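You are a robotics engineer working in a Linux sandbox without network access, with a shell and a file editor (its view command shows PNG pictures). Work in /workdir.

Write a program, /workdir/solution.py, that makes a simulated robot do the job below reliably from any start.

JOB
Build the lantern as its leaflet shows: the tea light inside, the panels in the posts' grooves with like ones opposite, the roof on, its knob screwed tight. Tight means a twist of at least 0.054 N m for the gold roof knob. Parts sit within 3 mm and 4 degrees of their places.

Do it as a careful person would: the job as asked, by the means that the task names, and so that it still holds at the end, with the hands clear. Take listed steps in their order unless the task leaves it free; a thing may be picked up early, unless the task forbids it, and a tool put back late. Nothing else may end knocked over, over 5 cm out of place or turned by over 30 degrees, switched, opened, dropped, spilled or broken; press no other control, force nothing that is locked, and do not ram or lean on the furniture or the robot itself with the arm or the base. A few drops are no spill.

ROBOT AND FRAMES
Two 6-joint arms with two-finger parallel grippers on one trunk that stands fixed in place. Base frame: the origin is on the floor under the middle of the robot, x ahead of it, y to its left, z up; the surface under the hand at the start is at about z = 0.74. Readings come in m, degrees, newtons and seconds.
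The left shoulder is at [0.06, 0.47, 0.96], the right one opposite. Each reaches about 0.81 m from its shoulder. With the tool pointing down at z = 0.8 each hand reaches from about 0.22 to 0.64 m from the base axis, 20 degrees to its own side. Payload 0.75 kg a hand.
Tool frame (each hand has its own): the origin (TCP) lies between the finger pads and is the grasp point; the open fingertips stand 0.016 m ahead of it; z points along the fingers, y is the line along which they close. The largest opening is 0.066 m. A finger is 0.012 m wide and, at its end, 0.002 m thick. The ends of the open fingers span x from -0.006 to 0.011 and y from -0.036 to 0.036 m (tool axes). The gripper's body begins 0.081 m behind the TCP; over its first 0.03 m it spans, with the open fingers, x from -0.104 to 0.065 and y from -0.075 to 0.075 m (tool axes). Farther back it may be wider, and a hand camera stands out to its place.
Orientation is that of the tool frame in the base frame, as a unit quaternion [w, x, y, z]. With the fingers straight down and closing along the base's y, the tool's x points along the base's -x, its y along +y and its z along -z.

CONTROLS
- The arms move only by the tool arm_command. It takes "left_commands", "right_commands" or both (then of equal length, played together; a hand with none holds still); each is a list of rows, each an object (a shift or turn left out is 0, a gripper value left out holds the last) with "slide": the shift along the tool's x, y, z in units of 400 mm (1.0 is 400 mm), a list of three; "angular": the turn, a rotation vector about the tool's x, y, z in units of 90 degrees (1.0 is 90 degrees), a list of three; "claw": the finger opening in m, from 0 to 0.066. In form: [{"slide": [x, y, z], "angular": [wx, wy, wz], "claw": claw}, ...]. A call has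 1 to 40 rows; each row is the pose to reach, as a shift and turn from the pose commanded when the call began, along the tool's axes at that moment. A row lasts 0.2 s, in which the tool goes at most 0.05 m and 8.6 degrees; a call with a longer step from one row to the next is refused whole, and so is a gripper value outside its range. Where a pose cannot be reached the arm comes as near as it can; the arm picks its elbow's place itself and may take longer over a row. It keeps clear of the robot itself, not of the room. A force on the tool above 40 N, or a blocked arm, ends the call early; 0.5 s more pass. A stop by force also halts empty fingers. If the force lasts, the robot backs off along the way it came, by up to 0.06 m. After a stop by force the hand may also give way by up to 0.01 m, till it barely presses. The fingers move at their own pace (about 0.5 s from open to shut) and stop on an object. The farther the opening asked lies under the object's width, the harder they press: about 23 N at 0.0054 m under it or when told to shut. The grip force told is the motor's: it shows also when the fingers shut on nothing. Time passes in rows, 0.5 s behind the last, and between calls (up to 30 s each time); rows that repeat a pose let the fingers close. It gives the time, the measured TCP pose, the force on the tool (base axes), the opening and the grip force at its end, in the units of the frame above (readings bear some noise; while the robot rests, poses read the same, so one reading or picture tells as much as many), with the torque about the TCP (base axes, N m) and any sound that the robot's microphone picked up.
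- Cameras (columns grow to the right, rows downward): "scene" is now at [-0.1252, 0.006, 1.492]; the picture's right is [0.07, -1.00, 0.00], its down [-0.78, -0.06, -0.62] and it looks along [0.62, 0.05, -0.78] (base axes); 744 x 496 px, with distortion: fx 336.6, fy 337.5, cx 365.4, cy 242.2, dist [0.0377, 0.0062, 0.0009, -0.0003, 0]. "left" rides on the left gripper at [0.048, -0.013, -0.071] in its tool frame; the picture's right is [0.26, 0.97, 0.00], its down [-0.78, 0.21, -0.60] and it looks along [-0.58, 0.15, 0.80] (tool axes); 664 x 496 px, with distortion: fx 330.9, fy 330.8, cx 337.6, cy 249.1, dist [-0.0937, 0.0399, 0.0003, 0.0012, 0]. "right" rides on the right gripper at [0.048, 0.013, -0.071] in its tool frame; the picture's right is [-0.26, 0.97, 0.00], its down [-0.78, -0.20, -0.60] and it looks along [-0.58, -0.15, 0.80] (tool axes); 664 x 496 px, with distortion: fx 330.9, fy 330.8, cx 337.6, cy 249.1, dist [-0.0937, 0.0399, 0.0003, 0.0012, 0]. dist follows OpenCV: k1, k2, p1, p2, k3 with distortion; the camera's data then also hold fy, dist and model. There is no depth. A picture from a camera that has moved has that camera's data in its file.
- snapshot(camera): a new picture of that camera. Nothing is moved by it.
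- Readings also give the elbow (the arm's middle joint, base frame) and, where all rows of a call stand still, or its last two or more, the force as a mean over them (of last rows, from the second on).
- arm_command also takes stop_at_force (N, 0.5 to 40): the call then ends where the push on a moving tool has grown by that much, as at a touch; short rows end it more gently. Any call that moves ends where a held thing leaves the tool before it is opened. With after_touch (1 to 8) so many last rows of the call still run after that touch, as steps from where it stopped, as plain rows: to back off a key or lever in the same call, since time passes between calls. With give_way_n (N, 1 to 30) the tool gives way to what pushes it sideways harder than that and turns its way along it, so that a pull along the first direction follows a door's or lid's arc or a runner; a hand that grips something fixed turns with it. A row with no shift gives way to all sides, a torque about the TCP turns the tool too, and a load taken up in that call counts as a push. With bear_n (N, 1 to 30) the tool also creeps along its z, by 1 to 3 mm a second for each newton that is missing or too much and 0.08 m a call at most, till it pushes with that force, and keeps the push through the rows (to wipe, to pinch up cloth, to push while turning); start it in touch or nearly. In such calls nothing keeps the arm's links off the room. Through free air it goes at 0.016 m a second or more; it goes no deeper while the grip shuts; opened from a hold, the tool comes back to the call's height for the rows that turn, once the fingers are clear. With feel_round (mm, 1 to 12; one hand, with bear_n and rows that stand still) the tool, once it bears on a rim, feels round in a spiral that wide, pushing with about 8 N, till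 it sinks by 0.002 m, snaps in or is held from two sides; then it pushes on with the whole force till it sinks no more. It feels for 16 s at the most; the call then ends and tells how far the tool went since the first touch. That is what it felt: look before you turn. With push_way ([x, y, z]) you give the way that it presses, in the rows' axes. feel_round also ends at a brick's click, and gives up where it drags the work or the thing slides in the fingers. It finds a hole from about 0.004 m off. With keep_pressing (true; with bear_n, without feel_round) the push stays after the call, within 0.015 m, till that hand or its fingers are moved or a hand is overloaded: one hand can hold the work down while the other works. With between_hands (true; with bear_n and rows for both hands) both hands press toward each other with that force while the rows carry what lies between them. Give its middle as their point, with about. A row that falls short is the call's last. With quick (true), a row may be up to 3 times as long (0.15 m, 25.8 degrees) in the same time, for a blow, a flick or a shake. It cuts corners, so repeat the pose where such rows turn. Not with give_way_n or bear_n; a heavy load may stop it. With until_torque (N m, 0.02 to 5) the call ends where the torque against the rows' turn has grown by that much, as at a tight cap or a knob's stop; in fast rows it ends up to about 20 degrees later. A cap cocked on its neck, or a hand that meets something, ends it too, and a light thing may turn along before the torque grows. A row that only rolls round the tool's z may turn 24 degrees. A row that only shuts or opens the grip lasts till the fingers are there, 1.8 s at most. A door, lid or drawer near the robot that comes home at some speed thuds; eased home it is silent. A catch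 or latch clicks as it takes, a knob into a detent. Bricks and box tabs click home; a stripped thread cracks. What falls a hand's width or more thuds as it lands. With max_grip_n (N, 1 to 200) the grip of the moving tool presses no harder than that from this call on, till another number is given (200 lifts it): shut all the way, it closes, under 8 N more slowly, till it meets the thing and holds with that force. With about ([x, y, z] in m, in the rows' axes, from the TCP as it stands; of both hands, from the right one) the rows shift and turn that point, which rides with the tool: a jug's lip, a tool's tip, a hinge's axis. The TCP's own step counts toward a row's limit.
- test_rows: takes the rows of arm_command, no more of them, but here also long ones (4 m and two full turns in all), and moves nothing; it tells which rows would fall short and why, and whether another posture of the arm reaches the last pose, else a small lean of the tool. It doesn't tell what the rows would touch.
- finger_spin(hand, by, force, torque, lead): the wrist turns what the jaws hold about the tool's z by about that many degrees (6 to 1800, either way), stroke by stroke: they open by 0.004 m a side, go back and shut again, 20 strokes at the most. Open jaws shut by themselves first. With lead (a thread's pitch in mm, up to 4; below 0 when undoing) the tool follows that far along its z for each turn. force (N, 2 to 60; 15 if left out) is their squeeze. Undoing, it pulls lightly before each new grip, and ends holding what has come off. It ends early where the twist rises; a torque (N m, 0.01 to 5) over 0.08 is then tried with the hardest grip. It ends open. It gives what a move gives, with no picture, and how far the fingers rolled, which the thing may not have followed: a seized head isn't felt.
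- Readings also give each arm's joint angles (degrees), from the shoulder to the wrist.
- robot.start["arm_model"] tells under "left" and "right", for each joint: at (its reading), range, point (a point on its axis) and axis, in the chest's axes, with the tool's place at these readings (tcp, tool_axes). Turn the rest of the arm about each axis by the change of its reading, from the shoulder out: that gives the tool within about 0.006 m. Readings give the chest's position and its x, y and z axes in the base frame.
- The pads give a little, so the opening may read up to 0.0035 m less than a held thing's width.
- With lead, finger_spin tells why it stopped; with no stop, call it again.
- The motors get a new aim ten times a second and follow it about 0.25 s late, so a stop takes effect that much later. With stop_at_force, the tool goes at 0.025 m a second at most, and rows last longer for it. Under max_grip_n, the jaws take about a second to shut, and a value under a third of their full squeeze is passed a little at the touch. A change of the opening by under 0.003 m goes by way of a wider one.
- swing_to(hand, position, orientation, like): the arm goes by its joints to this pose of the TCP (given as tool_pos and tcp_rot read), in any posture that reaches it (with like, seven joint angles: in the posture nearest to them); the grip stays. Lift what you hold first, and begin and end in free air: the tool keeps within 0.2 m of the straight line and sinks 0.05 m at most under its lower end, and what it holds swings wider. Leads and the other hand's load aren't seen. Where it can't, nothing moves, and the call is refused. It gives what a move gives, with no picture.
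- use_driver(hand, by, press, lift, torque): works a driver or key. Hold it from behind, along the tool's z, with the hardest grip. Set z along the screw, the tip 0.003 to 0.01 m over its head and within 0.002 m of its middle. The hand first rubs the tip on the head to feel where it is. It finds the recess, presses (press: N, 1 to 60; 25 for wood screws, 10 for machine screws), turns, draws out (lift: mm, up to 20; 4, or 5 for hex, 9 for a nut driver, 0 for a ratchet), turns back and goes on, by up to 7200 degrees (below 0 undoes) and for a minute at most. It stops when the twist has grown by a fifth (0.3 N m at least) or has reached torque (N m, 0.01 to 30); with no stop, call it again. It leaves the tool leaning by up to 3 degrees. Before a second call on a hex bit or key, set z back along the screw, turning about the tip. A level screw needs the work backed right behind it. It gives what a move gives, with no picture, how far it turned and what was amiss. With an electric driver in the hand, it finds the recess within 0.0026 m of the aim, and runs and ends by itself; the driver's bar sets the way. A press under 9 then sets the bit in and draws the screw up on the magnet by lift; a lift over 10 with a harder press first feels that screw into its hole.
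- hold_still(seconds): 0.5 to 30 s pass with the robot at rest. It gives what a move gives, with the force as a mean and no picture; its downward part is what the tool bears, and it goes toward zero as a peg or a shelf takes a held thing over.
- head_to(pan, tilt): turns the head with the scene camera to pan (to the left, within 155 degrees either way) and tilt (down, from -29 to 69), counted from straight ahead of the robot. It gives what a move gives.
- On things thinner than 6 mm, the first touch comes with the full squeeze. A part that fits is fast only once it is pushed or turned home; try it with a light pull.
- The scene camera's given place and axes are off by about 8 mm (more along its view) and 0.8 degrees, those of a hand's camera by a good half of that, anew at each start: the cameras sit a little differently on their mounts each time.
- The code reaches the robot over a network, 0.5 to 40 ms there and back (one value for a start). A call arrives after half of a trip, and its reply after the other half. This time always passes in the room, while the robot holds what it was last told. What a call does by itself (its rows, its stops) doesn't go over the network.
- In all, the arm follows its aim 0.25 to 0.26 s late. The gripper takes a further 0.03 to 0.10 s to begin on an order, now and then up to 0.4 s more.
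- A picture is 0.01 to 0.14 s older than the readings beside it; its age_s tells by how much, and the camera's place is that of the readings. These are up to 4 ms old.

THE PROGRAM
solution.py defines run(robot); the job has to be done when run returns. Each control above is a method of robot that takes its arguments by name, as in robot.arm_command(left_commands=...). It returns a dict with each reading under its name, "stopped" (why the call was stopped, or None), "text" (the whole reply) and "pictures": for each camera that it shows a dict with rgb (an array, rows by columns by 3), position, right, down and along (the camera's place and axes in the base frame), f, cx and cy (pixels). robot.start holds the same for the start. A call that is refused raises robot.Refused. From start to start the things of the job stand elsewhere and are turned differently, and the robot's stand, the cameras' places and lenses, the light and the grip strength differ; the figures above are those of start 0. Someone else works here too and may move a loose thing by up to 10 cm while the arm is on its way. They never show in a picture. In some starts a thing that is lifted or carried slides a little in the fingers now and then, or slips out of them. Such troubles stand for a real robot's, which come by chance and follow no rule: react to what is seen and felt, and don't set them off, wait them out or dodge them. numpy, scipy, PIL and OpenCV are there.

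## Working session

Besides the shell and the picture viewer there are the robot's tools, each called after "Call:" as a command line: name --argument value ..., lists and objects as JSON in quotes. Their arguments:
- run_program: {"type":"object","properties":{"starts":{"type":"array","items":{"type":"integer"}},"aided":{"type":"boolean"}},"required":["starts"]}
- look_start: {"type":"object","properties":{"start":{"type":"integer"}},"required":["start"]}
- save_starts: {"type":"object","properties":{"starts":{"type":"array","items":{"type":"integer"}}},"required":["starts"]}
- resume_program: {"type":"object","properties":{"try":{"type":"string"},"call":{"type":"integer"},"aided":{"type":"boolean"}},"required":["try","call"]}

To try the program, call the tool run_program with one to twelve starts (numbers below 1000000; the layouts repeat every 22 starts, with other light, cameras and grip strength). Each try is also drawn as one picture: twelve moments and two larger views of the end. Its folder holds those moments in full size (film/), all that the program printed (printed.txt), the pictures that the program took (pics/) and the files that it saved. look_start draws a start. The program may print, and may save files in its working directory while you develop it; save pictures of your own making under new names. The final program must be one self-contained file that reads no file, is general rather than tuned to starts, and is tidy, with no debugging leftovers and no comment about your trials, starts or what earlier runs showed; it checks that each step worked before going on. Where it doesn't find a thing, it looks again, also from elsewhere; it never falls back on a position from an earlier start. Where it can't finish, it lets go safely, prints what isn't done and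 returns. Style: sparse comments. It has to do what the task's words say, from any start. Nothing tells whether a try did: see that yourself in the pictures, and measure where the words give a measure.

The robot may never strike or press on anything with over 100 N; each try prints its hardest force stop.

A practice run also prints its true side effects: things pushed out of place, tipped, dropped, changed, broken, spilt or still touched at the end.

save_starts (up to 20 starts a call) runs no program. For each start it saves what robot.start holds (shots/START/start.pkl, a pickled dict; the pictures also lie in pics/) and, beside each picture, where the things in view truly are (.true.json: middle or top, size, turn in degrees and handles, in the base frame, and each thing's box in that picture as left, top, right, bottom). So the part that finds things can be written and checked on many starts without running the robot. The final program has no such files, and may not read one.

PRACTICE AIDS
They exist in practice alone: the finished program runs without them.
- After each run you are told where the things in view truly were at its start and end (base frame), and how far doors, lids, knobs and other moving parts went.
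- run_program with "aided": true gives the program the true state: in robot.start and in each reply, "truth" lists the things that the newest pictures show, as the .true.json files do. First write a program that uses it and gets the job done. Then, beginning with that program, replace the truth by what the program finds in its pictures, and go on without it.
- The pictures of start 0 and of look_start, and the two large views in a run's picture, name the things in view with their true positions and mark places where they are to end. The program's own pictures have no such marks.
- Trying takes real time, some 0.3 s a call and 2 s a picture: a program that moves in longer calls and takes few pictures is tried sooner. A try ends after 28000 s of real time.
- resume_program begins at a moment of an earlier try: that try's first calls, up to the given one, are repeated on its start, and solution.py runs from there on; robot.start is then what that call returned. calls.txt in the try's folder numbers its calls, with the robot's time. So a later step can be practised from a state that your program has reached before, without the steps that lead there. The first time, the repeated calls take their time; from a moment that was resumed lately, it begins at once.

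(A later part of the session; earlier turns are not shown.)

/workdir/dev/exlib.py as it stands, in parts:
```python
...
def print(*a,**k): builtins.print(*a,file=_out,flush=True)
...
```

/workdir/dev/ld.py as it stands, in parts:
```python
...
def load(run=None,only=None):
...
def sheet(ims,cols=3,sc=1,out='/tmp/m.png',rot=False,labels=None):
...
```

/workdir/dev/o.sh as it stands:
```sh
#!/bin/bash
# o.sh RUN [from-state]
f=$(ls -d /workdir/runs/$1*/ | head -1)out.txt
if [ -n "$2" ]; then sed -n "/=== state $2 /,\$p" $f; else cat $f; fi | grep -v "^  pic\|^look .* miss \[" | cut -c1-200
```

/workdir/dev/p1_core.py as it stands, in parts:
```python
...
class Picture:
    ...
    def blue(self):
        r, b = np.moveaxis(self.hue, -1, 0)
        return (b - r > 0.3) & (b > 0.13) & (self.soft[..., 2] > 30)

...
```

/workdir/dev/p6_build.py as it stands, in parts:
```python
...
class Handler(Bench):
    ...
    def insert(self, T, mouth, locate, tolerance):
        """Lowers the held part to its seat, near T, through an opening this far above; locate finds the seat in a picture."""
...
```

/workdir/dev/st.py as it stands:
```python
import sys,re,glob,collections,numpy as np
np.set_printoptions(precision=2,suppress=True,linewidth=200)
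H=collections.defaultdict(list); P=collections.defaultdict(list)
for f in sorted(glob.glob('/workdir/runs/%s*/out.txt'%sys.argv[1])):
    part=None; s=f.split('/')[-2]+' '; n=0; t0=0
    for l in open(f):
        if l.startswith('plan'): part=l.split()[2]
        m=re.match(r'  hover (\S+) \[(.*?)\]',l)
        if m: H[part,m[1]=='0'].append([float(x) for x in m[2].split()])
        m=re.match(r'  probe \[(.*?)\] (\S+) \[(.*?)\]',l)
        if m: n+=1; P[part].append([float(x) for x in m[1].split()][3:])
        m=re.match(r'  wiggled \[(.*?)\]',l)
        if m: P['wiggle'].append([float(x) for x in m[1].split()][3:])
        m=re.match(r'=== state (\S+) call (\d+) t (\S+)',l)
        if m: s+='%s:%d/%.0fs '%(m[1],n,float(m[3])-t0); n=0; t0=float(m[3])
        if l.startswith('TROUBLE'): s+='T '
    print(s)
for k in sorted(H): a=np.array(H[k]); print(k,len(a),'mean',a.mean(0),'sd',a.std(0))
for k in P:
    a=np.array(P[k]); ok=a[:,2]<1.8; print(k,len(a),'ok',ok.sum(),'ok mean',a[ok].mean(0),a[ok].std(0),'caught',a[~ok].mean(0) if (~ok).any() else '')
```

Call:
run_program --starts '[25,28,29,30,31,33,34,35,39,42]' --aided true

```text
start 25: the program ran to its end; ended at 721 s after 451 calls; force stops 0; side effects: none; picture: runs/033_start25/film.png
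truly, at the start (base frame, m): battery tea light middle [0.31, 0.047, 0.771], turned -52.0 degrees; grooved corner post middle [0.36, -0.175, 0.809], turned 0.0 degrees; grooved corner post middle [0.36, -0.225, 0.809], turned 0.0 degrees; grooved corner post middle [0.36, -0.275, 0.809], turned 90.0 degrees; grooved corner post middle [0.36, -0.325, 0.809], turned -90.0 degrees; white snowflake panel middle [0.549, 0.12, 0.8], turned -90.0 degrees; red star panel middle [0.509, -0.3, 0.8], turned -90.0 degrees; white snowflake panel middle [0.549, -0.18, 0.8], turned -90.0 degrees; red star panel middle [0.509, 0.24, 0.8], turned -90.0 degrees; lantern roof middle [0.404, 0.248, 0.781], turned 79.0 degrees; gold roof knob middle [0.614, -0.083, 0.767], turned -60.0 degrees; blue project board middle [0.45, -0.03, 0.754], turned -90.0 degrees; lantern base middle [0.49, -0.03, 0.761], turned -90.0 degrees; lantern leaflet middle [0.775, -0.012, 0.873], turned -93.0 degrees
truly, at the end (base frame, m): grooved corner post middle [0.438, -0.09, 0.813], turned -180.0 degrees; grooved corner post middle [0.437, -0.006, 0.813], turned 90.0 degrees; grooved corner post middle [0.522, -0.005, 0.813], turned 0.0 degrees; white snowflake panel middle [0.438, -0.048, 0.818], turned -90.0 degrees; red star panel middle [0.48, -0.006, 0.818], turned -180.0 degrees; lantern roof middle [0.48, -0.048, 0.892], turned 0.0 degrees; gold roof knob middle [0.655, -0.074, 0.754], turned -135.0 degrees; red mailer right front ear middle [0.325, 0.545, 0.741], turned to -0.0 degrees (shut 90.0, open 0.0); red mailer front wall middle [0.324, 0.66, 0.741], turned to 0.0 degrees (shut 90.0, open 0.0); red mailer right outer wall middle [0.41, 0.537, 0.741], turned to -0.0 degrees (shut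 90.0, open 0.0); red mailer right wall top middle [0.41, 0.504, 0.741], turned to 0.0 degrees (shut 90.0, open 0.0); red mailer right inner wall middle [0.41, 0.472, 0.741], turned to 0.0 degrees (shut 90.0, open 0.0); red mailer middle [0.41, 0.66, 0.741], turned -90.0 degrees; red mailer right back ear middle [0.495, 0.545, 0.741], turned to 0.0 degrees (shut 90.0, open 0.0); red mailer left front ear middle [0.325, 0.775, 0.741], turned to -0.0 degrees (shut 90.0, open 0.0); red mailer back wall middle [0.496, 0.66, 0.741], turned to -0.0 degrees (shut 90.0, open 0.0)
truly, parts that move: red mailer right front ear turns from 90 (shut) to 0 (open) degrees: -0 at the start, -0 to -0 on the way, -0 at the end; red mailer front wall turns from 90 (shut) to 0 (open) degrees: 0 at the start, 0 to 0 on the way, 0 at the end; red mailer right outer wall turns from 90 (shut) to 0 (open) degrees: -0 at the start, -0 to -0 on the way, -0 at the end; red mailer right wall top turns from 90 (shut) to 0 (open) degrees: 0 at the start, 0 to 0 on the way, 0 at the end; red mailer right inner wall turns from 90 (shut) to 0 (open) degrees: 0 at the start, 0 to 0 on the way, 0 at the end; red mailer right back ear turns from 90 (shut) to 0 (open) degrees: 0 at the start, 0 to 0 on the way, 0 at the end; red mailer left front ear turns from 90 (shut) to 0 (open) degrees: -0 at the start, -0 to -0 on the way, -0 at the end; red mailer back wall turns from 90 (shut) to 0 (open) degrees: -0 at the start, -0 to -0 on the way, -0 at the end
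Stopped: no arm reaches the knob
Not in place: knob

start 28: the program ran to its end; ended at 248 s after 104 calls; force stops 0; side effects: none; picture: runs/033_start28/film.png
truly, at the start (base frame, m): battery tea light middle [0.319, 0.194, 0.765], turned 52.0 degrees; grooved corner post middle [0.41, -0.175, 0.809], turned 0.0 degrees; grooved corner post middle [0.41, -0.225, 0.809], turned 0.0 degrees; grooved corner post middle [0.41, -0.275, 0.809], turned 90.0 degrees; grooved corner post middle [0.41, -0.325, 0.809], turned -90.0 degrees; white snowflake panel middle [0.599, 0.12, 0.8], turned -90.0 degrees; red star panel middle [0.559, -0.3, 0.8], turned -90.0 degrees; white snowflake panel middle [0.599, -0.18, 0.8], turned -90.0 degrees; red star panel middle [0.559, 0.24, 0.8], turned -90.0 degrees; lantern roof middle [0.465, 0.229, 0.781], turned 114.0 degrees; gold roof knob middle [0.369, 0.125, 0.767], turned -68.0 degrees; red mailer front wall middle [0.374, 0.66, 0.741], turned to 0.0 degrees (shut 90.0, open 0.0); red mailer left front ear middle [0.375, 0.775, 0.741], turned to -0.0 degrees (shut 90.0, open 0.0); red mailer middle [0.46, 0.66, 0.741], turned -90.0 degrees; red mailer left outer wall middle [0.46, 0.783, 0.741], turned to -0.0 degrees (shut 90.0, open 0.0); blue project board middle [0.5, -0.03, 0.754], turned -90.0 degrees
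truly, at the end (base frame, m): battery tea light middle [0.319, 0.194, 0.765], turned 52.0 degrees; grooved corner post middle [0.41, -0.175, 0.809], turned 0.0 degrees; grooved corner post middle [0.41, -0.225, 0.809], turned 0.0 degrees; grooved corner post middle [0.41, -0.275, 0.809], turned 90.0 degrees; grooved corner post middle [0.41, -0.325, 0.809], turned -90.0 degrees; white snowflake panel middle [0.599, 0.12, 0.8], turned -90.0 degrees; red star panel middle [0.559, -0.3, 0.8], turned -90.0 degrees; white snowflake panel middle [0.599, -0.18, 0.8], turned -90.0 degrees; red star panel middle [0.559, 0.24, 0.8], turned -90.0 degrees; lantern roof middle [0.465, 0.229, 0.781], turned 114.0 degrees; gold roof knob middle [0.369, 0.125, 0.767], turned -68.0 degrees; red mailer right front ear middle [0.375, 0.545, 0.741], turned to -0.0 degrees (shut 90.0, open 0.0); red mailer front wall middle [0.374, 0.66, 0.741], turned to 0.0 degrees (shut 90.0, open 0.0); red mailer right outer wall middle [0.46, 0.537, 0.741], turned to -0.0 degrees (shut 90.0, open 0.0); red mailer right wall top middle [0.46, 0.504, 0.741], turned to 0.0 degrees (shut 90.0, open 0.0); red mailer right inner wall middle [0.46, 0.472, 0.741], turned to 0.0 degrees (shut 90.0, open 0.0)
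truly, parts that move: red mailer front wall turns from 90 (shut) to 0 (open) degrees: 0 at the start, 0 to 0 on the way, 0 at the end; red mailer left front ear turns from 90 (shut) to 0 (open) degrees: -0 at the start, -0 to -0 on the way, -0 at the end; red mailer left outer wall turns from 90 (shut) to 0 (open) degrees: -0 at the start, -0 to -0 on the way, -0 at the end; red mailer right front ear turns from 90 (shut) to 0 (open) degrees: -0 at the start, -0 to -0 on the way, -0 at the end; red mailer right outer wall turns from 90 (shut) to 0 (open) degrees: -0 at the start, -0 to -0 on the way, -0 at the end; red mailer right wall top turns from 90 (shut) to 0 (open) degrees: 0 at the start, 0 to 0 on the way, 0 at the end; red mailer right inner wall turns from 90 (shut) to 0 (open) degrees: 0 at the start, 0 to 0 on the way, 0 at the end
Stopped: the roof is nowhere to be seen
Not in place: tea light, post, post, post, post, panel, panel, panel, panel, roof, knob

start 29: the program ran to its end; ended at 803 s after 448 calls; force stops 0; side effects: none; picture: runs/033_start29/film.png
truly, at the start (base frame, m): battery tea light middle [0.463, 0.179, 0.771], turned 41.0 degrees; grooved corner post middle [0.36, -0.075, 0.809], turned 0.0 degrees; grooved corner post middle [0.36, -0.125, 0.809], turned 0.0 degrees; grooved corner post middle [0.36, -0.175, 0.809], turned 90.0 degrees; grooved corner post middle [0.36, -0.225, 0.809], turned -90.0 degrees; white snowflake panel middle [0.549, 0.22, 0.8], turned -90.0 degrees; red star panel middle [0.509, -0.2, 0.8], turned -90.0 degrees; white snowflake panel middle [0.549, -0.08, 0.8], turned -90.0 degrees; red star panel middle [0.509, 0.34, 0.8], turned -90.0 degrees; lantern roof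 middle [0.336, 0.37, 0.781], turned 54.0 degrees; gold roof knob middle [0.603, 0.165, 0.767], turned 135.0 degrees; blue project board middle [0.45, 0.07, 0.754], turned -90.0 degrees; lantern base middle [0.49, 0.07, 0.761], turned -90.0 degrees
truly, at the end (base frame, m): grooved corner post middle [0.44, 0.011, 0.813], turned 179.0 degrees; grooved corner post middle [0.441, 0.095, 0.813], turned 89.0 degrees; grooved corner post middle [0.525, 0.094, 0.813], turned -1.0 degrees; white snowflake panel middle [0.441, 0.052, 0.818], turned -90.0 degrees; red star panel middle [0.483, 0.095, 0.818], turned 179.0 degrees; lantern roof middle [0.482, 0.053, 0.892], turned 0.0 degrees; gold roof knob middle [0.482, 0.053, 0.93], turned 104.0 degrees; red mailer right front ear middle [0.325, 0.645, 0.741], turned to -0.0 degrees (shut 90.0, open 0.0); red mailer right inner wall middle [0.41, 0.572, 0.741], turned to 0.0 degrees (shut 90.0, open 0.0); red mailer right wall top middle [0.41, 0.604, 0.741], turned to 0.0 degrees (shut 90.0, open 0.0); red mailer right outer wall middle [0.41, 0.637, 0.741], turned to -0.0 degrees (shut 90.0, open 0.0); red mailer front wall middle [0.324, 0.76, 0.741], turned to 0.0 degrees (shut 90.0, open 0.0); address label middle [0.576, 0.51, 0.815], turned -90.0 degrees; red mailer right back ear middle [0.495, 0.645, 0.741], turned to 0.0 degrees (shut 90.0, open 0.0); red mailer middle [0.41, 0.76, 0.741], turned -90.0 degrees; red mailer back wall middle [0.496, 0.76, 0.741], turned to -0.0 degrees (shut 90.0, open 0.0)
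truly, parts that move: red mailer right front ear turns from 90 (shut) to 0 (open) degrees: -0 at the start, -0 to -0 on the way, -0 at the end; red mailer right inner wall turns from 90 (shut) to 0 (open) degrees: 0 at the start, 0 to 0 on the way, 0 at the end; red mailer right wall top turns from 90 (shut) to 0 (open) degrees: 0 at the start, 0 to 0 on the way, 0 at the end; red mailer right outer wall turns from 90 (shut) to 0 (open) degrees: -0 at the start, -0 to -0 on the way, -0 at the end; red mailer front wall turns from 90 (shut) to 0 (open) degrees: 0 at the start, 0 to 0 on the way, 0 at the end; red mailer right back ear turns from 90 (shut) to 0 (open) degrees: 0 at the start, 0 to 0 on the way, 0 at the end; red mailer back wall turns from 90 (shut) to 0 (open) degrees: -0 at the start, -0 to -0 on the way, -0 at the end
The lantern is built.

start 30: the program ran to its end; ended at 808 s after 428 calls; force stops 0; side effects: none; picture: runs/033_start30/film.png
truly, at the start (base frame, m): battery tea light middle [0.318, -0.082, 0.765], turned -173.0 degrees; grooved corner post middle [0.41, -0.125, 0.809], turned 0.0 degrees; grooved corner post middle [0.41, -0.175, 0.809], turned 0.0 degrees; grooved corner post middle [0.41, -0.225, 0.809], turned 90.0 degrees; grooved corner post middle [0.41, -0.275, 0.809], turned -90.0 degrees; white snowflake panel middle [0.599, 0.17, 0.8], turned -90.0 degrees; red star panel middle [0.559, -0.25, 0.8], turned -90.0 degrees; white snowflake panel middle [0.599, -0.13, 0.8], turned -90.0 degrees; red star panel middle [0.559, 0.29, 0.8], turned -90.0 degrees; lantern roof middle [0.391, 0.241, 0.781], turned 175.0 degrees; gold roof knob middle [0.506, 0.137, 0.767], turned 137.0 degrees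; red mailer front wall middle [0.374, 0.71, 0.741], turned to 0.0 degrees (shut 90.0, open 0.0); red mailer right front ear middle [0.375, 0.595, 0.741], turned to -0.0 degrees (shut 90.0, open 0.0); red mailer middle [0.46, 0.71, 0.741], turned -90.0 degrees; red mailer left front ear middle [0.375, 0.825, 0.741], turned to -0.0 degrees (shut 90.0, open 0.0); red mailer right outer wall middle [0.46, 0.587, 0.741], turned to -0.0 degrees (shut 90.0, open 0.0)
truly, at the end (base frame, m): grooved corner post middle [0.488, -0.049, 0.813], turned 179.0 degrees; grooved corner post middle [0.488, 0.036, 0.813], turned 89.0 degrees; grooved corner post middle [0.572, 0.035, 0.813], turned -1.0 degrees; white snowflake panel middle [0.488, -0.007, 0.818], turned -91.0 degrees; red star panel middle [0.531, 0.035, 0.818], turned 179.0 degrees; lantern roof middle [0.53, -0.007, 0.892], turned 90.0 degrees; gold roof knob middle [0.53, -0.007, 0.93], turned 155.0 degrees; red mailer right front ear middle [0.375, 0.595, 0.741], turned to -0.0 degrees (shut 90.0, open 0.0); red mailer right wall top middle [0.46, 0.554, 0.741], turned to 0.0 degrees (shut 90.0, open 0.0); red mailer right inner wall middle [0.46, 0.522, 0.741], turned to 0.0 degrees (shut 90.0, open 0.0); red mailer front wall middle [0.374, 0.71, 0.741], turned to 0.0 degrees (shut 90.0, open 0.0); red mailer right outer wall middle [0.46, 0.587, 0.741], turned to -0.0 degrees (shut 90.0, open 0.0); red mailer middle [0.46, 0.71, 0.741], turned -90.0 degrees; red mailer right back ear middle [0.545, 0.595, 0.741], turned to 0.0 degrees (shut 90.0, open 0.0); red mailer left front ear middle [0.375, 0.825, 0.741], turned to -0.0 degrees (shut 90.0, open 0.0); address label middle [0.626, 0.46, 0.815], turned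 -90.0 degrees
truly, parts that move: red mailer front wall turns from 90 (shut) to 0 (open) degrees: 0 at the start, 0 to 0 on the way, 0 at the end; red mailer right front ear turns from 90 (shut) to 0 (open) degrees: -0 at the start, -0 to -0 on the way, -0 at the end; red mailer left front ear turns from 90 (shut) to 0 (open) degrees: -0 at the start, -0 to -0 on the way, -0 at the end; red mailer right outer wall turns from 90 (shut) to 0 (open) degrees: -0 at the start, -0 to -0 on the way, -0 at the end; red mailer right wall top turns from 90 (shut) to 0 (open) degrees: 0 at the start, 0 to 0 on the way, 0 at the end; red mailer right inner wall turns from 90 (shut) to 0 (open) degrees: 0 at the start, 0 to 0 on the way, 0 at the end; red mailer right back ear turns from 90 (shut) to 0 (open) degrees: 0 at the start, 0 to 0 on the way, 0 at the end
The lantern is built.

start 31: the program ran to its end; ended at 816 s after 418 calls; force stops 0; side effects: none; picture: runs/033_start31/film.png
truly, at the start (base frame, m): battery tea light middle [0.388, 0.087, 0.771], turned -37.0 degrees; grooved corner post middle [0.36, -0.075, 0.809], turned 0.0 degrees; grooved corner post middle [0.36, -0.125, 0.809], turned 0.0 degrees; grooved corner post middle [0.36, -0.175, 0.809], turned 90.0 degrees; grooved corner post middle [0.36, -0.225, 0.809], turned -90.0 degrees; white snowflake panel middle [0.549, 0.22, 0.8], turned -90.0 degrees; red star panel middle [0.509, -0.2, 0.8], turned -90.0 degrees; white snowflake panel middle [0.549, -0.08, 0.8], turned -90.0 degrees; red star panel middle [0.509, 0.34, 0.8], turned -90.0 degrees; lantern roof middle [0.33, 0.327, 0.781], turned -77.0 degrees; gold roof knob middle [0.436, -0.133, 0.767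], turned -48.0 degrees; blue project board middle [0.45, 0.07, 0.754], turned -90.0 degrees; lantern base middle [0.49, 0.07, 0.761], turned -90.0 degrees
truly, at the end (base frame, m): grooved corner post middle [0.441, 0.094, 0.813], turned 88.0 degrees; grooved corner post middle [0.44, 0.01, 0.813], turned 179.0 degrees; grooved corner post middle [0.525, 0.094, 0.813], turned 0.0 degrees; white snowflake panel middle [0.44, 0.052, 0.818], turned -91.0 degrees; red star panel middle [0.483, 0.094, 0.818], turned 180.0 degrees; lantern roof middle [0.482, 0.052, 0.892], turned -180.0 degrees; gold roof knob middle [0.482, 0.052, 0.93], turned -177.0 degrees; red mailer right front ear middle [0.325, 0.645, 0.741], turned to -0.0 degrees (shut 90.0, open 0.0); red mailer right inner wall middle [0.41, 0.572, 0.741], turned to 0.0 degrees (shut 90.0, open 0.0); red mailer right wall top middle [0.41, 0.604, 0.741], turned to 0.0 degrees (shut 90.0, open 0.0); red mailer right outer wall middle [0.41, 0.637, 0.741], turned to -0.0 degrees (shut 90.0, open 0.0); red mailer front wall middle [0.324, 0.76, 0.741], turned to 0.0 degrees (shut 90.0, open 0.0); address label middle [0.576, 0.51, 0.815], turned -90.0 degrees; red mailer right back ear middle [0.495, 0.645, 0.741], turned to 0.0 degrees (shut 90.0, open 0.0); red mailer middle [0.41, 0.76, 0.741], turned -90.0 degrees; red mailer back wall middle [0.496, 0.76, 0.741], turned to -0.0 degrees (shut 90.0, open 0.0)
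truly, parts that move: red mailer right front ear turns from 90 (shut) to 0 (open) degrees: -0 at the start, -0 to -0 on the way, -0 at the end; red mailer right inner wall turns from 90 (shut) to 0 (open) degrees: 0 at the start, 0 to 0 on the way, 0 at the end; red mailer right wall top turns from 90 (shut) to 0 (open) degrees: 0 at the start, 0 to 0 on the way, 0 at the end; red mailer right outer wall turns from 90 (shut) to 0 (open) degrees: -0 at the start, -0 to -0 on the way, -0 at the end; red mailer front wall turns from 90 (shut) to 0 (open) degrees: 0 at the start, 0 to 0 on the way, 0 at the end; red mailer right back ear turns from 90 (shut) to 0 (open) degrees: 0 at the start, 0 to 0 on the way, 0 at the end; red mailer back wall turns from 90 (shut) to 0 (open) degrees: -0 at the start, -0 to -0 on the way, -0 at the end
The lantern is built.

start 33: the program ran to its end; ended at 836 s after 433 calls; force stops 0; side effects: none; picture: runs/033_start33/film.png
truly, at the start (base frame, m): battery tea light middle [0.407, 0.133, 0.771], turned -171.0 degrees; grooved corner post middle [0.31, -0.125, 0.809], turned 0.0 degrees; grooved corner post middle [0.31, -0.175, 0.809], turned 0.0 degrees; grooved corner post middle [0.31, -0.225, 0.809], turned 90.0 degrees; grooved corner post middle [0.31, -0.275, 0.809], turned -90.0 degrees; white snowflake panel middle [0.499, 0.17, 0.8], turned -90.0 degrees; red star panel middle [0.459, -0.25, 0.8], turned -90.0 degrees; white snowflake panel middle [0.499, -0.13, 0.8], turned -90.0 degrees; red star panel middle [0.459, 0.29, 0.8], turned -90.0 degrees; lantern roof middle [0.354, 0.272, 0.781], turned 34.0 degrees; gold roof knob middle [0.423, -0.179, 0.767], turned 21.0 degrees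; lantern base middle [0.44, 0.02, 0.761], turned -90.0 degrees; blue project board middle [0.4, 0.02, 0.754], turned -90.0 degrees; lantern leaflet middle [0.704, 0.088, 0.873], turned -90.0 degrees
truly, at the end (base frame, m): grooved corner post middle [0.384, -0.037, 0.813], turned -179.0 degrees; grooved corner post middle [0.384, 0.047, 0.813], turned 90.0 degrees; grooved corner post middle [0.468, 0.047, 0.813], turned 0.0 degrees; red star panel middle [0.426, 0.047, 0.818], turned 180.0 degrees; white snowflake panel middle [0.384, 0.005, 0.818], turned -90.0 degrees; lantern roof middle [0.426, 0.006, 0.892], turned 1.0 degrees; gold roof knob middle [0.426, 0.006, 0.93], turned -97.0 degrees; red mailer right front ear middle [0.275, 0.595, 0.741], turned to -0.0 degrees (shut 90.0, open 0.0); red mailer right wall top middle [0.36, 0.554, 0.741], turned to 0.0 degrees (shut 90.0, open 0.0); red mailer right outer wall middle [0.36, 0.587, 0.741], turned to -0.0 degrees (shut 90.0, open 0.0); red mailer right inner wall middle [0.36, 0.522, 0.741], turned to 0.0 degrees (shut 90.0, open 0.0); red mailer front wall middle [0.274, 0.71, 0.741], turned to 0.0 degrees (shut 90.0, open 0.0); red mailer right back ear middle [0.445, 0.595, 0.741], turned to 0.0 degrees (shut 90.0, open 0.0); red mailer middle [0.36, 0.71, 0.741], turned -90.0 degrees; address label middle [0.526, 0.46, 0.815], turned -90.0 degrees; red mailer back wall middle [0.446, 0.71, 0.741], turned to -0.0 degrees (shut 90.0, open 0.0)
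truly, parts that move: red mailer right front ear turns from 90 (shut) to 0 (open) degrees: -0 at the start, -0 to -0 on the way, -0 at the end; red mailer right wall top turns from 90 (shut) to 0 (open) degrees: 0 at the start, 0 to 0 on the way, 0 at the end; red mailer right outer wall turns from 90 (shut) to 0 (open) degrees: -0 at the start, -0 to -0 on the way, -0 at the end; red mailer right inner wall turns from 90 (shut) to 0 (open) degrees: 0 at the start, 0 to 0 on the way, 0 at the end; red mailer front wall turns from 90 (shut) to 0 (open) degrees: 0 at the start, 0 to 0 on the way, 0 at the end; red mailer right back ear turns from 90 (shut) to 0 (open) degrees: 0 at the start, 0 to 0 on the way, 0 at the end; red mailer back wall turns from 90 (shut) to 0 (open) degrees: -0 at the start, -0 to -0 on the way, -0 at the end
Trying again: the panel is not in its place
The lantern is built.

start 34: the program ran to its end; ended at 446 s after 286 calls; force stops 0; side effects: none; picture: runs/033_start34/film.png
truly, at the start (base frame, m): battery tea light middle [0.537, -0.238, 0.771], turned -143.0 degrees; grooved corner post middle [0.41, -0.275, 0.809], turned 0.0 degrees; grooved corner post middle [0.41, -0.325, 0.809], turned 0.0 degrees; grooved corner post middle [0.41, -0.375, 0.809], turned 90.0 degrees; grooved corner post middle [0.41, -0.425, 0.809], turned -90.0 degrees; white snowflake panel middle [0.599, 0.02, 0.8], turned -90.0 degrees; red star panel middle [0.559, -0.4, 0.8], turned -90.0 degrees; white snowflake panel middle [0.599, -0.28, 0.8], turned -90.0 degrees; red star panel middle [0.559, 0.14, 0.8], turned -90.0 degrees; lantern roof middle [0.377, -0.115, 0.781], turned 141.0 degrees; gold roof knob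 middle [0.347, -0.25, 0.767], turned 151.0 degrees; blue project board middle [0.5, -0.13, 0.754], turned -90.0 degrees; lantern base middle [0.54, -0.13, 0.761], turned -90.0 degrees
truly, at the end (base frame, m): battery tea light middle [0.531, -0.147, 0.783], turned -82.0 degrees; grooved corner post middle [0.49, -0.188, 0.813], turned 180.0 degrees; grooved corner post middle [0.489, -0.104, 0.813], turned 90.0 degrees; grooved corner post middle [0.574, -0.188, 0.813], turned -90.0 degrees; grooved corner post middle [0.573, -0.104, 0.813], turned 0.0 degrees; white snowflake panel middle [0.573, -0.145, 0.818], turned -89.0 degrees; red star panel middle [0.532, -0.188, 0.818], turned 0.0 degrees; white snowflake panel middle [0.49, -0.146, 0.818], turned -89.0 degrees; red star panel middle [0.554, 0.124, 0.8], turned -90.0 degrees; lantern roof middle [0.374, -0.128, 0.781], turned 140.0 degrees; gold roof knob middle [0.339, -0.263, 0.767], turned 151.0 degrees; red mailer front wall middle [0.374, 0.56, 0.741], turned to 0.0 degrees (shut 90.0, open 0.0); red mailer left front ear middle [0.375, 0.675, 0.741], turned to -0.0 degrees (shut 90.0, open 0.0); red mailer right front ear middle [0.375, 0.445, 0.741], turned to -0.0 degrees (shut 90.0, open 0.0); red mailer middle [0.46, 0.56, 0.741], turned -90.0 degrees; red mailer left outer wall middle [0.46, 0.683, 0.741], turned to -0.0 degrees (shut 90.0, open 0.0)
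truly, parts that move: red mailer front wall turns from 90 (shut) to 0 (open) degrees: 0 at the start, 0 to 0 on the way, 0 at the end; red mailer right front ear turns from 90 (shut) to 0 (open) degrees: -0 at the start, -0 to -0 on the way, -0 at the end; red mailer left front ear turns from 90 (shut) to 0 (open) degrees: -0 at the start, -0 to -0 on the way, -0 at the end; red mailer right outer wall turns from 90 (shut) to 0 (open) degrees: -0 at the start, -0 to -0 on the way, -0 at the end; red mailer right inner wall turns from 90 (shut) to 0 (open) degrees: 0 at the start, 0 to 0 on the way, 0 at the end; red mailer left outer wall turns from 90 (shut) to 0 (open) degrees: -0 at the start, -0 to -0 on the way, -0 at the end; red mailer right wall top turns from 90 (shut) to 0 (open) degrees: 0 at the start, 0 to 0 on the way, 0 at the end; red mailer right back ear turns from 90 (shut) to 0 (open) degrees: 0 at the start, 0 to 0 on the way, 0 at the end
Trying again: a pose is out of reach
Trying again: a pose is out of reach
Trying again: a pose is out of reach
Trying again: a pose is out of reach
Trying again: a pose is out of reach
Trying again: a pose is out of reach
Trying again: a pose is out of reach
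Trying again: a pose is out of reach
Stopped: the panel could not be placed
Not in place: panel, roof, knob

start 35: the program ran to its end; ended at 874 s after 473 calls; force stops 0; side effects: none; picture: runs/033_start35/film.png
truly, at the start (base frame, m): battery tea light middle [0.452, 0.144, 0.771], turned 34.0 degrees; grooved corner post middle [0.41, -0.225, 0.809], turned 0.0 degrees; grooved corner post middle [0.41, -0.275, 0.809], turned 0.0 degrees; grooved corner post middle [0.41, -0.325, 0.809], turned 90.0 degrees; grooved corner post middle [0.41, -0.375, 0.809], turned -90.0 degrees; white snowflake panel middle [0.599, 0.07, 0.8], turned -90.0 degrees; red star panel middle [0.559, -0.35, 0.8], turned -90.0 degrees; white snowflake panel middle [0.599, -0.23, 0.8], turned -90.0 degrees; red star panel middle [0.559, 0.19, 0.8], turned -90.0 degrees; lantern roof middle [0.432, 0.262, 0.781], turned -28.0 degrees; gold roof knob middle [0.482, -0.203, 0.767], turned 159.0 degrees; blue project board middle [0.5, -0.08, 0.754], turned -90.0 degrees; lantern base middle [0.54, -0.08, 0.761], turned -90.0 degrees
truly, at the end (base frame, m): grooved corner post middle [0.489, -0.135, 0.813], turned 179.0 degrees; grooved corner post middle [0.49, -0.051, 0.813], turned 89.0 degrees; grooved corner post middle [0.574, -0.052, 0.813], turned -1.0 degrees; white snowflake panel middle [0.489, -0.094, 0.818], turned -91.0 degrees; red star panel middle [0.532, -0.052, 0.818], turned 179.0 degrees; lantern roof middle [0.531, -0.094, 0.892], turned -91.0 degrees; gold roof knob middle [0.531, -0.094, 0.93], turned 93.0 degrees; red mailer front wall middle [0.374, 0.61, 0.741], turned to 0.0 degrees (shut 90.0, open 0.0); red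 mailer right front ear middle [0.375, 0.495, 0.741], turned to -0.0 degrees (shut 90.0, open 0.0); red mailer middle [0.46, 0.61, 0.741], turned -90.0 degrees; red mailer right outer wall middle [0.46, 0.487, 0.741], turned to -0.0 degrees (shut 90.0, open 0.0); red mailer left front ear middle [0.375, 0.725, 0.741], turned to -0.0 degrees (shut 90.0, open 0.0); red mailer right wall top middle [0.46, 0.454, 0.741], turned to 0.0 degrees (shut 90.0, open 0.0); red mailer right inner wall middle [0.46, 0.422, 0.741], turned to 0.0 degrees (shut 90.0, open 0.0); red mailer left outer wall middle [0.46, 0.733, 0.741], turned to -0.0 degrees (shut 90.0, open 0.0); red mailer back wall middle [0.546, 0.61, 0.741], turned to -0.0 degrees (shut 90.0, open 0.0)
truly, parts that move: red mailer front wall turns from 90 (shut) to 0 (open) degrees: 0 at the start, 0 to 0 on the way, 0 at the end; red mailer right front ear turns from 90 (shut) to 0 (open) degrees: -0 at the start, -0 to -0 on the way, -0 at the end; red mailer right outer wall turns from 90 (shut) to 0 (open) degrees: -0 at the start, -0 to -0 on the way, -0 at the end; red mailer left front ear turns from 90 (shut) to 0 (open) degrees: -0 at the start, -0 to -0 on the way, -0 at the end; red mailer right inner wall turns from 90 (shut) to 0 (open) degrees: 0 at the start, 0 to 0 on the way, 0 at the end; red mailer right wall top turns from 90 (shut) to 0 (open) degrees: 0 at the start, 0 to 0 on the way, 0 at the end; red mailer right back ear turns from 90 (shut) to 0 (open) degrees: 0 at the start, 0 to 0 on the way, 0 at the end; red mailer left outer wall turns from 90 (shut) to 0 (open) degrees: -0 at the start, -0 to -0 on the way, -0 at the end
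The lantern is built.

start 39: the program ran to its end; ended at 800 s after 425 calls; force stops 0; side effects: none; picture: runs/033_start39/film.png
truly, at the start (base frame, m): battery tea light middle [0.425, 0.099, 0.771], turned -102.0 degrees; grooved corner post middle [0.36, -0.175, 0.809], turned 0.0 degrees; grooved corner post middle [0.36, -0.225, 0.809], turned 0.0 degrees; grooved corner post middle [0.36, -0.275, 0.809], turned 90.0 degrees; grooved corner post middle [0.36, -0.325, 0.809], turned -90.0 degrees; white snowflake panel middle [0.549, 0.12, 0.8], turned -90.0 degrees; red star panel middle [0.509, -0.3, 0.8], turned -90.0 degrees; white snowflake panel middle [0.549, -0.18, 0.8], turned -90.0 degrees; red star panel middle [0.509, 0.24, 0.8], turned -90.0 degrees; lantern roof middle [0.33, 0.261, 0.781], turned -79.0 degrees; gold roof knob middle [0.465, -0.37, 0.767], turned 176.0 degrees; blue project board middle [0.45, -0.03, 0.754], turned -90.0 degrees; lantern base middle [0.49, -0.03, 0.761], turned -90.0 degrees
truly, at the end (base frame, m): grooved corner post middle [0.441, 0.005, 0.813], turned 90.0 degrees; grooved corner post middle [0.441, -0.079, 0.813], turned 180.0 degrees; grooved corner post middle [0.526, 0.004, 0.813], turned 0.0 degrees; white snowflake panel middle [0.441, -0.037, 0.818], turned -90.0 degrees; red star panel middle [0.484, 0.005, 0.818], turned 179.0 degrees; lantern roof middle [0.483, -0.037, 0.892], turned -180.0 degrees; gold roof knob middle [0.483, -0.037, 0.93], turned -66.0 degrees; red mailer right front ear middle [0.325, 0.545, 0.741], turned to -0.0 degrees (shut 90.0, open 0.0); red mailer front wall middle [0.324, 0.66, 0.741], turned to 0.0 degrees (shut 90.0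, open 0.0); red mailer right outer wall middle [0.41, 0.537, 0.741], turned to -0.0 degrees (shut 90.0, open 0.0); red mailer right wall top middle [0.41, 0.504, 0.741], turned to 0.0 degrees (shut 90.0, open 0.0); red mailer right inner wall middle [0.41, 0.472, 0.741], turned to 0.0 degrees (shut 90.0, open 0.0); red mailer middle [0.41, 0.66, 0.741], turned -90.0 degrees; red mailer right back ear middle [0.495, 0.545, 0.741], turned to 0.0 degrees (shut 90.0, open 0.0); red mailer left front ear middle [0.325, 0.775, 0.741], turned to -0.0 degrees (shut 90.0, open 0.0); red mailer back wall middle [0.496, 0.66, 0.741], turned to -0.0 degrees (shut 90.0, open 0.0)
truly, parts that move: red mailer right front ear turns from 90 (shut) to 0 (open) degrees: -0 at the start, -0 to -0 on the way, -0 at the end; red mailer front wall turns from 90 (shut) to 0 (open) degrees: 0 at the start, 0 to 0 on the way, 0 at the end; red mailer right outer wall turns from 90 (shut) to 0 (open) degrees: -0 at the start, -0 to -0 on the way, -0 at the end; red mailer right wall top turns from 90 (shut) to 0 (open) degrees: 0 at the start, 0 to 0 on the way, 0 at the end; red mailer right inner wall turns from 90 (shut) to 0 (open) degrees: 0 at the start, 0 to 0 on the way, 0 at the end; red mailer right back ear turns from 90 (shut) to 0 (open) degrees: 0 at the start, 0 to 0 on the way, 0 at the end; red mailer left front ear turns from 90 (shut) to 0 (open) degrees: -0 at the start, -0 to -0 on the way, -0 at the end; red mailer back wall turns from 90 (shut) to 0 (open) degrees: -0 at the start, -0 to -0 on the way, -0 at the end
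The lantern is built.

start 42: the program ran to its end; ended at 810 s after 420 calls; force stops 0; side effects: none; picture: runs/033_start42/film.png
truly, at the start (base frame, m): battery tea light middle [0.545, -0.238, 0.771], turned 97.0 degrees; grooved corner post middle [0.41, -0.275, 0.809], turned 0.0 degrees; grooved corner post middle [0.41, -0.325, 0.809], turned 0.0 degrees; grooved corner post middle [0.41, -0.375, 0.809], turned 90.0 degrees; grooved corner post middle [0.41, -0.425, 0.809], turned -90.0 degrees; white snowflake panel middle [0.599, 0.02, 0.8], turned -90.0 degrees; red star panel middle [0.559, -0.4, 0.8], turned -90.0 degrees; white snowflake panel middle [0.599, -0.28, 0.8], turned -90.0 degrees; red star panel middle [0.559, 0.14, 0.8], turned -90.0 degrees; lantern roof middle [0.436, 0.212, 0.781], turned 115.0 degrees; gold roof knob middle [0.511, -0.419, 0.767], turned -143.0 degrees; blue project board middle [0.5, -0.13, 0.754], turned -90.0 degrees; lantern base middle [0.54, -0.13, 0.761], turned -90.0 degrees
truly, at the end (base frame, m): grooved corner post middle [0.49, -0.188, 0.813], turned -180.0 degrees; grooved corner post middle [0.49, -0.104, 0.813], turned 90.0 degrees; grooved corner post middle [0.574, -0.104, 0.813], turned 0.0 degrees; white snowflake panel middle [0.49, -0.146, 0.818], turned -90.0 degrees; red star panel middle [0.533, -0.103, 0.818], turned 180.0 degrees; lantern roof middle [0.532, -0.146, 0.892], turned 91.0 degrees; gold roof knob middle [0.532, -0.146, 0.93], turned -20.0 degrees; red mailer front wall middle [0.374, 0.56, 0.741], turned to 0.0 degrees (shut 90.0, open 0.0); red mailer right front ear middle [0.375, 0.445, 0.741], turned to -0.0 degrees (shut 90.0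, open 0.0); red mailer left front ear middle [0.375, 0.675, 0.741], turned to -0.0 degrees (shut 90.0, open 0.0); red mailer middle [0.46, 0.56, 0.741], turned -90.0 degrees; red mailer right outer wall middle [0.46, 0.437, 0.741], turned to -0.0 degrees (shut 90.0, open 0.0); red mailer left outer wall middle [0.46, 0.683, 0.741], turned to -0.0 degrees (shut 90.0, open 0.0); red mailer right wall top middle [0.46, 0.404, 0.741], turned to 0.0 degrees (shut 90.0, open 0.0); red mailer left wall top middle [0.46, 0.716, 0.741], turned to 0.0 degrees (shut 90.0, open 0.0); red mailer right inner wall middle [0.46, 0.372, 0.741], turned to 0.0 degrees (shut 90.0, open 0.0)
truly, parts that move: red mailer front wall turns from 90 (shut) to 0 (open) degrees: 0 at the start, 0 to 0 on the way, 0 at the end; red mailer left front ear turns from 90 (shut) to 0 (open) degrees: -0 at the start, -0 to -0 on the way, -0 at the end; red mailer right front ear turns from 90 (shut) to 0 (open) degrees: -0 at the start, -0 to -0 on the way, -0 at the end; red mailer left outer wall turns from 90 (shut) to 0 (open) degrees: -0 at the start, -0 to -0 on the way, -0 at the end; red mailer right inner wall turns from 90 (shut) to 0 (open) degrees: 0 at the start, 0 to 0 on the way, 0 at the end; red mailer right outer wall turns from 90 (shut) to 0 (open) degrees: -0 at the start, -0 to -0 on the way, -0 at the end; red mailer right wall top turns from 90 (shut) to 0 (open) degrees: 0 at the start, 0 to 0 on the way, 0 at the end; red mailer right back ear turns from 90 (shut) to 0 (open) degrees: 0 at the start, 0 to 0 on the way, 0 at the end
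The lantern is built.
```

```bash
cd /workdir/dev; python3 st.py 033 | head -10; echo; ./o.sh 033_start25 survey | grep -v "^     fit\|^   place" | head -32 | cut -c1-170; echo; ./o.sh 033_start28 | head -48 | cut -c1-140
```

```text
033_start25 survey:0/52s T T in:0/243s light1:1/38s post2:1/36s post3:1/40s post4:1/34s post5:1/37s panel6:1/31s panel7:1/35s panel8:1/45s panel9:1/50s roof10:1/30s T T back:0/51s 
033_start28 back:0/248s 
033_start29 survey:0/50s in:0/74s light1:1/31s post2:1/26s post3:1/52s post4:1/35s post5:1/51s panel6:1/34s panel7:1/27s panel8:1/43s panel9:1/49s roof10:1/32s knob11:0/248s back:0/52s 
033_start30 survey:0/52s in:0/85s light1:1/32s post2:1/27s post3:1/31s post4:1/37s post5:1/31s panel6:1/29s panel7:1/26s panel8:1/37s panel9:1/49s roof10:1/27s T knob11:0/296s back:0/48s 
033_start31 survey:0/50s in:0/72s light1:1/30s post2:1/30s post3:1/33s post4:1/34s post5:1/36s panel6:1/32s panel7:1/30s panel8:1/37s panel9:1/48s roof10:1/28s knob11:0/301s back:0/52s 
033_start33 survey:0/50s in:0/72s light1:1/34s post2:1/39s post3:1/36s post4:1/31s post5:1/37s T panel6:1/35s panel7:1/26s panel8:1/42s panel9:1/49s roof10:1/30s knob11:0/304s back:0/51s 
033_start34 survey:0/57s in:0/63s light1:1/28s post2:1/25s post3:1/38s post4:1/43s post5:1/37s panel6:1/27s panel7:1/29s panel8:1/35s T T T T T T T T back:0/63s 
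033_start35 survey:0/60s in:0/64s light1:1/31s post2:1/37s post3:1/41s post4:1/35s post5:1/38s panel6:1/30s panel7:1/36s panel8:1/38s panel9:1/55s roof10:1/36s knob11:0/328s back:0/44s 
033_start39 survey:0/57s in:0/60s light1:1/32s post2:1/33s post3:1/39s post4:1/35s post5:1/34s panel6:1/31s panel7:1/29s panel8:1/39s panel9:1/51s roof10:1/33s knob11:0/278s back:0/47s 
033_start42 survey:0/58s in:0/65s light1:1/41s post2:1/30s post3:1/43s post4:1/33s post5:1/43s panel6:1/32s panel7:1/30s panel8:1/36s panel9:1/53s roof10:1/22s knob11:0/282s back:0/42s 

=== state survey call 22 t 51.5
aside knob [-70. 100.   0.] [inf inf]
aside knob [-70.  60.   0.] [inf inf]
aside knob [-90.  20.   0.] [inf inf]
aside knob [-90. 140.   0.] [inf inf]
aside knob [-30. 120.   0.] [inf inf]
aside knob [-130.    0.    0.] [inf inf]
TROUBLE no arm reaches the knob
aside knob [-70. 100.   0.] [inf inf]
aside knob [-70.  60.   0.] [inf inf]
aside knob [-90.  20.   0.] [inf inf]
aside knob [-90. 140.   0.] [inf inf]
aside knob [-30. 120.   0.] [inf inf]
aside knob [-130.    0.    0.] [inf inf]
aside knob [-70. 100.   0.] [ inf 5.39]
aside knob [-70. 100.   0.] [ inf 1.95]
aside knob [-70. 100.   0.] [ inf 1.79]
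aside knob [-70. 100.   0.] [ inf 1.72]
at hold [ 0.02 -0.29  0.14  0.87  0.21  0.59]
at hold [ 0.12 -0.11  0.03  0.27  0.73 -0.04]
  push [-0.2  -0.2   0.19] [-4. 11.  2.] 19.1 [-0.01 -0.02  0.19] [-1. -3. -2.] 19.2
  push [ 2.94  1.87 -0.1 ] [-3. 13. -2.] 19.2 [-1.3   4.34  0.27] [-9.  2.  2.] 19.3
  push [ 2.35  0.47 -0.57] [-3. 11. -3.] 19.2 [-1.41  4.95  0.53] [-8.  2.  3.] 19.3
  push [ 1.44 -0.35 -0.45] [-5. 15.  1.] 19.1 [-1.15  4.65  0.4 ] [-8.  4.  2.] 19.2
board 0.53 0.658 438.479 [ 0.46 -0.14  0.74] -0.239 0.777
local fit [164.73 -52.61   0.98  -0.01   0.38] 0.006 103.658
board 0.53 0.657 438.469 [ 0.46 -0.14  0.74] -0.233 0.768
found knob None None
found knob [202.67  52.31 -12.     0.     0.  ] 0.413
aside knob [-70. 100.   0.] [inf inf]
aside knob [-70.  60.   0.] [inf inf]
aside knob [-90.  20.   0.] [inf inf]

board 0.996 0.107 193.439 [ 1.3  -0.26  0.75] 47.003 0.539
board 0.996 0.108 193.426 [ 1.3  -0.26  0.75] 47.203 0.472
board 0.995 0.081 193.995 [ 1.3  -0.26  0.76] 46.155 0.604
board 0.995 0.111 192.058 [ 1.3  -0.26  0.75] 47.316 0.541
board 1.0 0.515 236.844 [ 0.05 -0.07  0.76] 0.048 0.302
board 1.0 0.514 236.802 [ 0.05 -0.07  0.75] 0.079 0.258
look left miss None
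look left miss None
look left miss None
look left miss None
look right miss None
look right miss None
look right miss None
look right miss None
look right miss None
kinds [-326.28 -314.74 -328.46 -337.72]
look right miss None
kinds [-358.   -326.64 -308.04 -337.82]
look right miss None
kinds [-358.   -326.64 -308.04 -337.82]
look right miss None
kinds [-358.   -326.64 -308.04 -337.82]
found post None None
kinds [-326.81 -254.63 -283.83 -356.18]
look right miss None
kinds [-383.45 -285.24 -290.92 -389.14]
look right miss None
kinds [-383.45 -285.24 -290.92 -389.14]
look right miss None
kinds [-383.45 -285.24 -290.92 -389.14]
found post None None
kinds [-312.1  -243.75 -273.99 -343.06]
look right miss None
kinds [-355.8  -258.02 -287.57 -385.95]
look right miss None
kinds [-355.8  -258.02 -287.57 -385.95]
look right miss None
kinds [-355.8  -258.02 -287.57 -385.95]
found post None None
kinds [-132.16 -101.03 -118.1  -148.55]
look right miss None
kinds [-178.79 -125.66 -142.84 -195.91]
look right miss None
kinds [-183.47 -136.53 -140.49 -187.29]
look right miss None
kinds [-183.47 -136.53 -140.49 -187.29]
found post None None
kinds [-314.37 -321.15]
```

```bash
cd /workdir/dev; ./o.sh 033_start34 panel8 | head -24 | cut -c1-170; echo; ./o.sh 033_start33 | grep -B22 -A14 TROUBLE | grep -v "refit\|hover" | cut -c1-150
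```

```text
=== state panel8 call 254 t 382.5
plan right panel 3.279 [ 60.01 270.03   0.    -0.22   1.35] -> [ 39.83  41.67  18.   -90.29   0.  ] lean -30.0 q [  42.   25.  102.  -35.   37. -114.] [ 0. 10. 76.]
close fit [ 62.51 269.62   0.06   1.97   1.29] 0.646 98.136
TROUBLE a pose is out of reach
TROUBLE a pose is out of reach
TROUBLE a pose is out of reach
TROUBLE a pose is out of reach
TROUBLE a pose is out of reach
TROUBLE a pose is out of reach
TROUBLE a pose is out of reach
TROUBLE a pose is out of reach
STOPPED the panel could not be placed
at hold [ 0.01 -0.24  0.02  1.17 -0.54  0.84]
at hold [-0.06 -0.28  0.08  0.87 -0.82  0.18]
  push [ 0.    0.29 -0.12] [-9.  5. -4.] 18.9 [0.1  0.19 0.17] [ -2. -10.   5.] 18.7
  push [-1.22 -2.17 -0.  ] [-12.   5.   0.] 18.8 [ 1.25 -1.8   0.66] [ -6. -11.  -2.] 18.9
  push [-1.88 -2.27  0.13] [-12.   4.   0.] 18.8 [ 1.53 -1.63  1.06] [ -6. -10.  -4.] 18.9
  push [-0.92 -1.9   0.16] [-16.   5.   3.] 18.8 [ 1.49 -1.23  1.16] [-10. -11.  -0.] 18.9
board 0.576 0.619 397.584 [ 0.49 -0.17  0.74] -0.755 0.259
=== state back call 286 t 445.5

    TRUE panel(-43 1 z121 y-90 t1) 
held fit 1 [ 0.01  0.05 -0.    0.11 -0.01  0.25] 0.977 113.731
  carry 95.0 [ 0.13  0.13  0.1   0.42  0.73 -0.37] [ 1. -1.  2.] 1.2
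  probe [ 0.13  0.13  0.1   0.42  0.73 -0.37] 3.4 [ 1. -1.  2.]
    TRUE panel(-43 1 z112 y-90 t0) 
held fit 1 [-0.   -0.07 -0.01 -0.22 -0.03 -0.42] 0.979 107.587
slip 0.514 [ 0.    0.   -0.13  0.08  0.02  0.  ]
  carry 80.0 [ 0.01  0.21  0.27 -0.69 -0.68  0.88] [1. 1. 4.] 1.2
  carry 60.0 [ 0.01  0.03  0.58 -0.8  -0.56  1.77] [1. 0. 3.] 1.2
  carry 40.0 [-0.06  0.23  0.49 -1.38  0.02 -0.17] [1. 1. 3.] 1.2
  carry 20.0 [ 0.02  0.05  0.36 -0.81 -0.    0.6 ] [ 1. -0.  3.] 1.2
  carry 10.0 [ 0.09  0.2   0.37 -0.35  0.09  0.12] [2. 1. 3.] 1.2
  carry 2.0 [ 0.09  0.02  0.31 -0.05  0.23  1.23] [3. 0. 4.] 1.2
  press 3 [ 0.06 -0.16  0.47 -0.6  -0.88 -0.11] [1. 1. 7.]
    TRUE light(-1 -1 z12 y-143 t0) post(-43 -42 z5 y180 t0) post(41 -42 z5 y-90 t0) panel(-43 0 z18 y-90 t1) 
check panel [ 0.02  0.46  0.29  0.12 -0.    4.15] 1.0 90.0
TROUBLE the panel is not in its place
local fit [-2.38 -0.58 19.38  0.04  0.66] 0.994 103.793
local fit [-1.85 -0.6  17.21 -0.03  0.7 ] 0.985 112.45
local fit [ 101.4  -149.36   -0.46   -1.58    2.91] 0.014 48.59
found panel [-2.38 -0.58 19.38  0.04  0.66] 0.994
=== state panel6 call 219 t 334.1
plan right panel 2.025 [100.13 150.12   0.    -0.01   1.22] -> [82.33 -0.34 18.    0.18  0.  ] lean -20.0 q [ 15.  22. 103.  32.  52.  95.] [ 0.  0. 7
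close fit [100.58 149.68   0.01   0.07   2.86] 0.995 104.502
width 1.3 [ 0.16 -0.04  0.28 -1.    0.56 -2.32]
    TRUE panel(-43 0 z18 y-90 t0) 
held fit 1 [-0.17  0.4  -0.17  0.69  0.39  0.2 ] 0.995 99.76
    TRUE panel(41 -2 z145 y-90 t1) 
held fit 1 [ 0.16 -0.53 -0.01 -0.74 -0.09 -0.74] 0.948 115.911
```

```bash
cd /workdir/dev; cat > /tmp/a.py <<'E'
import sys; sys.path.insert(0,'/workdir/dev')
from ld import *
P=load('033_start28',range(1,7))
p=[p for p in P.values() if p.name=='scene']
print([x.number for x in p])
sheet([p[0].rgb,(p[0].blue()[...,None]*np.ones(3)*255).astype(np.uint8),p[-1].rgb,(p[-1].blue()[...,None]*np.ones(3)*255).astype(np.uint8)],2,0.9)
P=load('033_start34')
for n in sorted(P)[-6:]:
    x=P[n]; print(n,x.name,getattr(x,'q',None))
E
python3 /tmp/a.py
```

```text
[1, 2, 3, 4, 5]
57 right [  29.68   12.2    98.47   -9.29   57.79 -148.86]
58 right [  29.64   16.15  102.83  -10.1    49.54 -147.21]
59 right [ 44.55  58.88  31.3   22.08  68.69 126.45]
60 right [ -3.42  27.24  98.89   0.05  55.01 -96.7 ]
61 left [ 34.79  43.91  77.94  43.29  45.29 -88.99]
62 scene None
```

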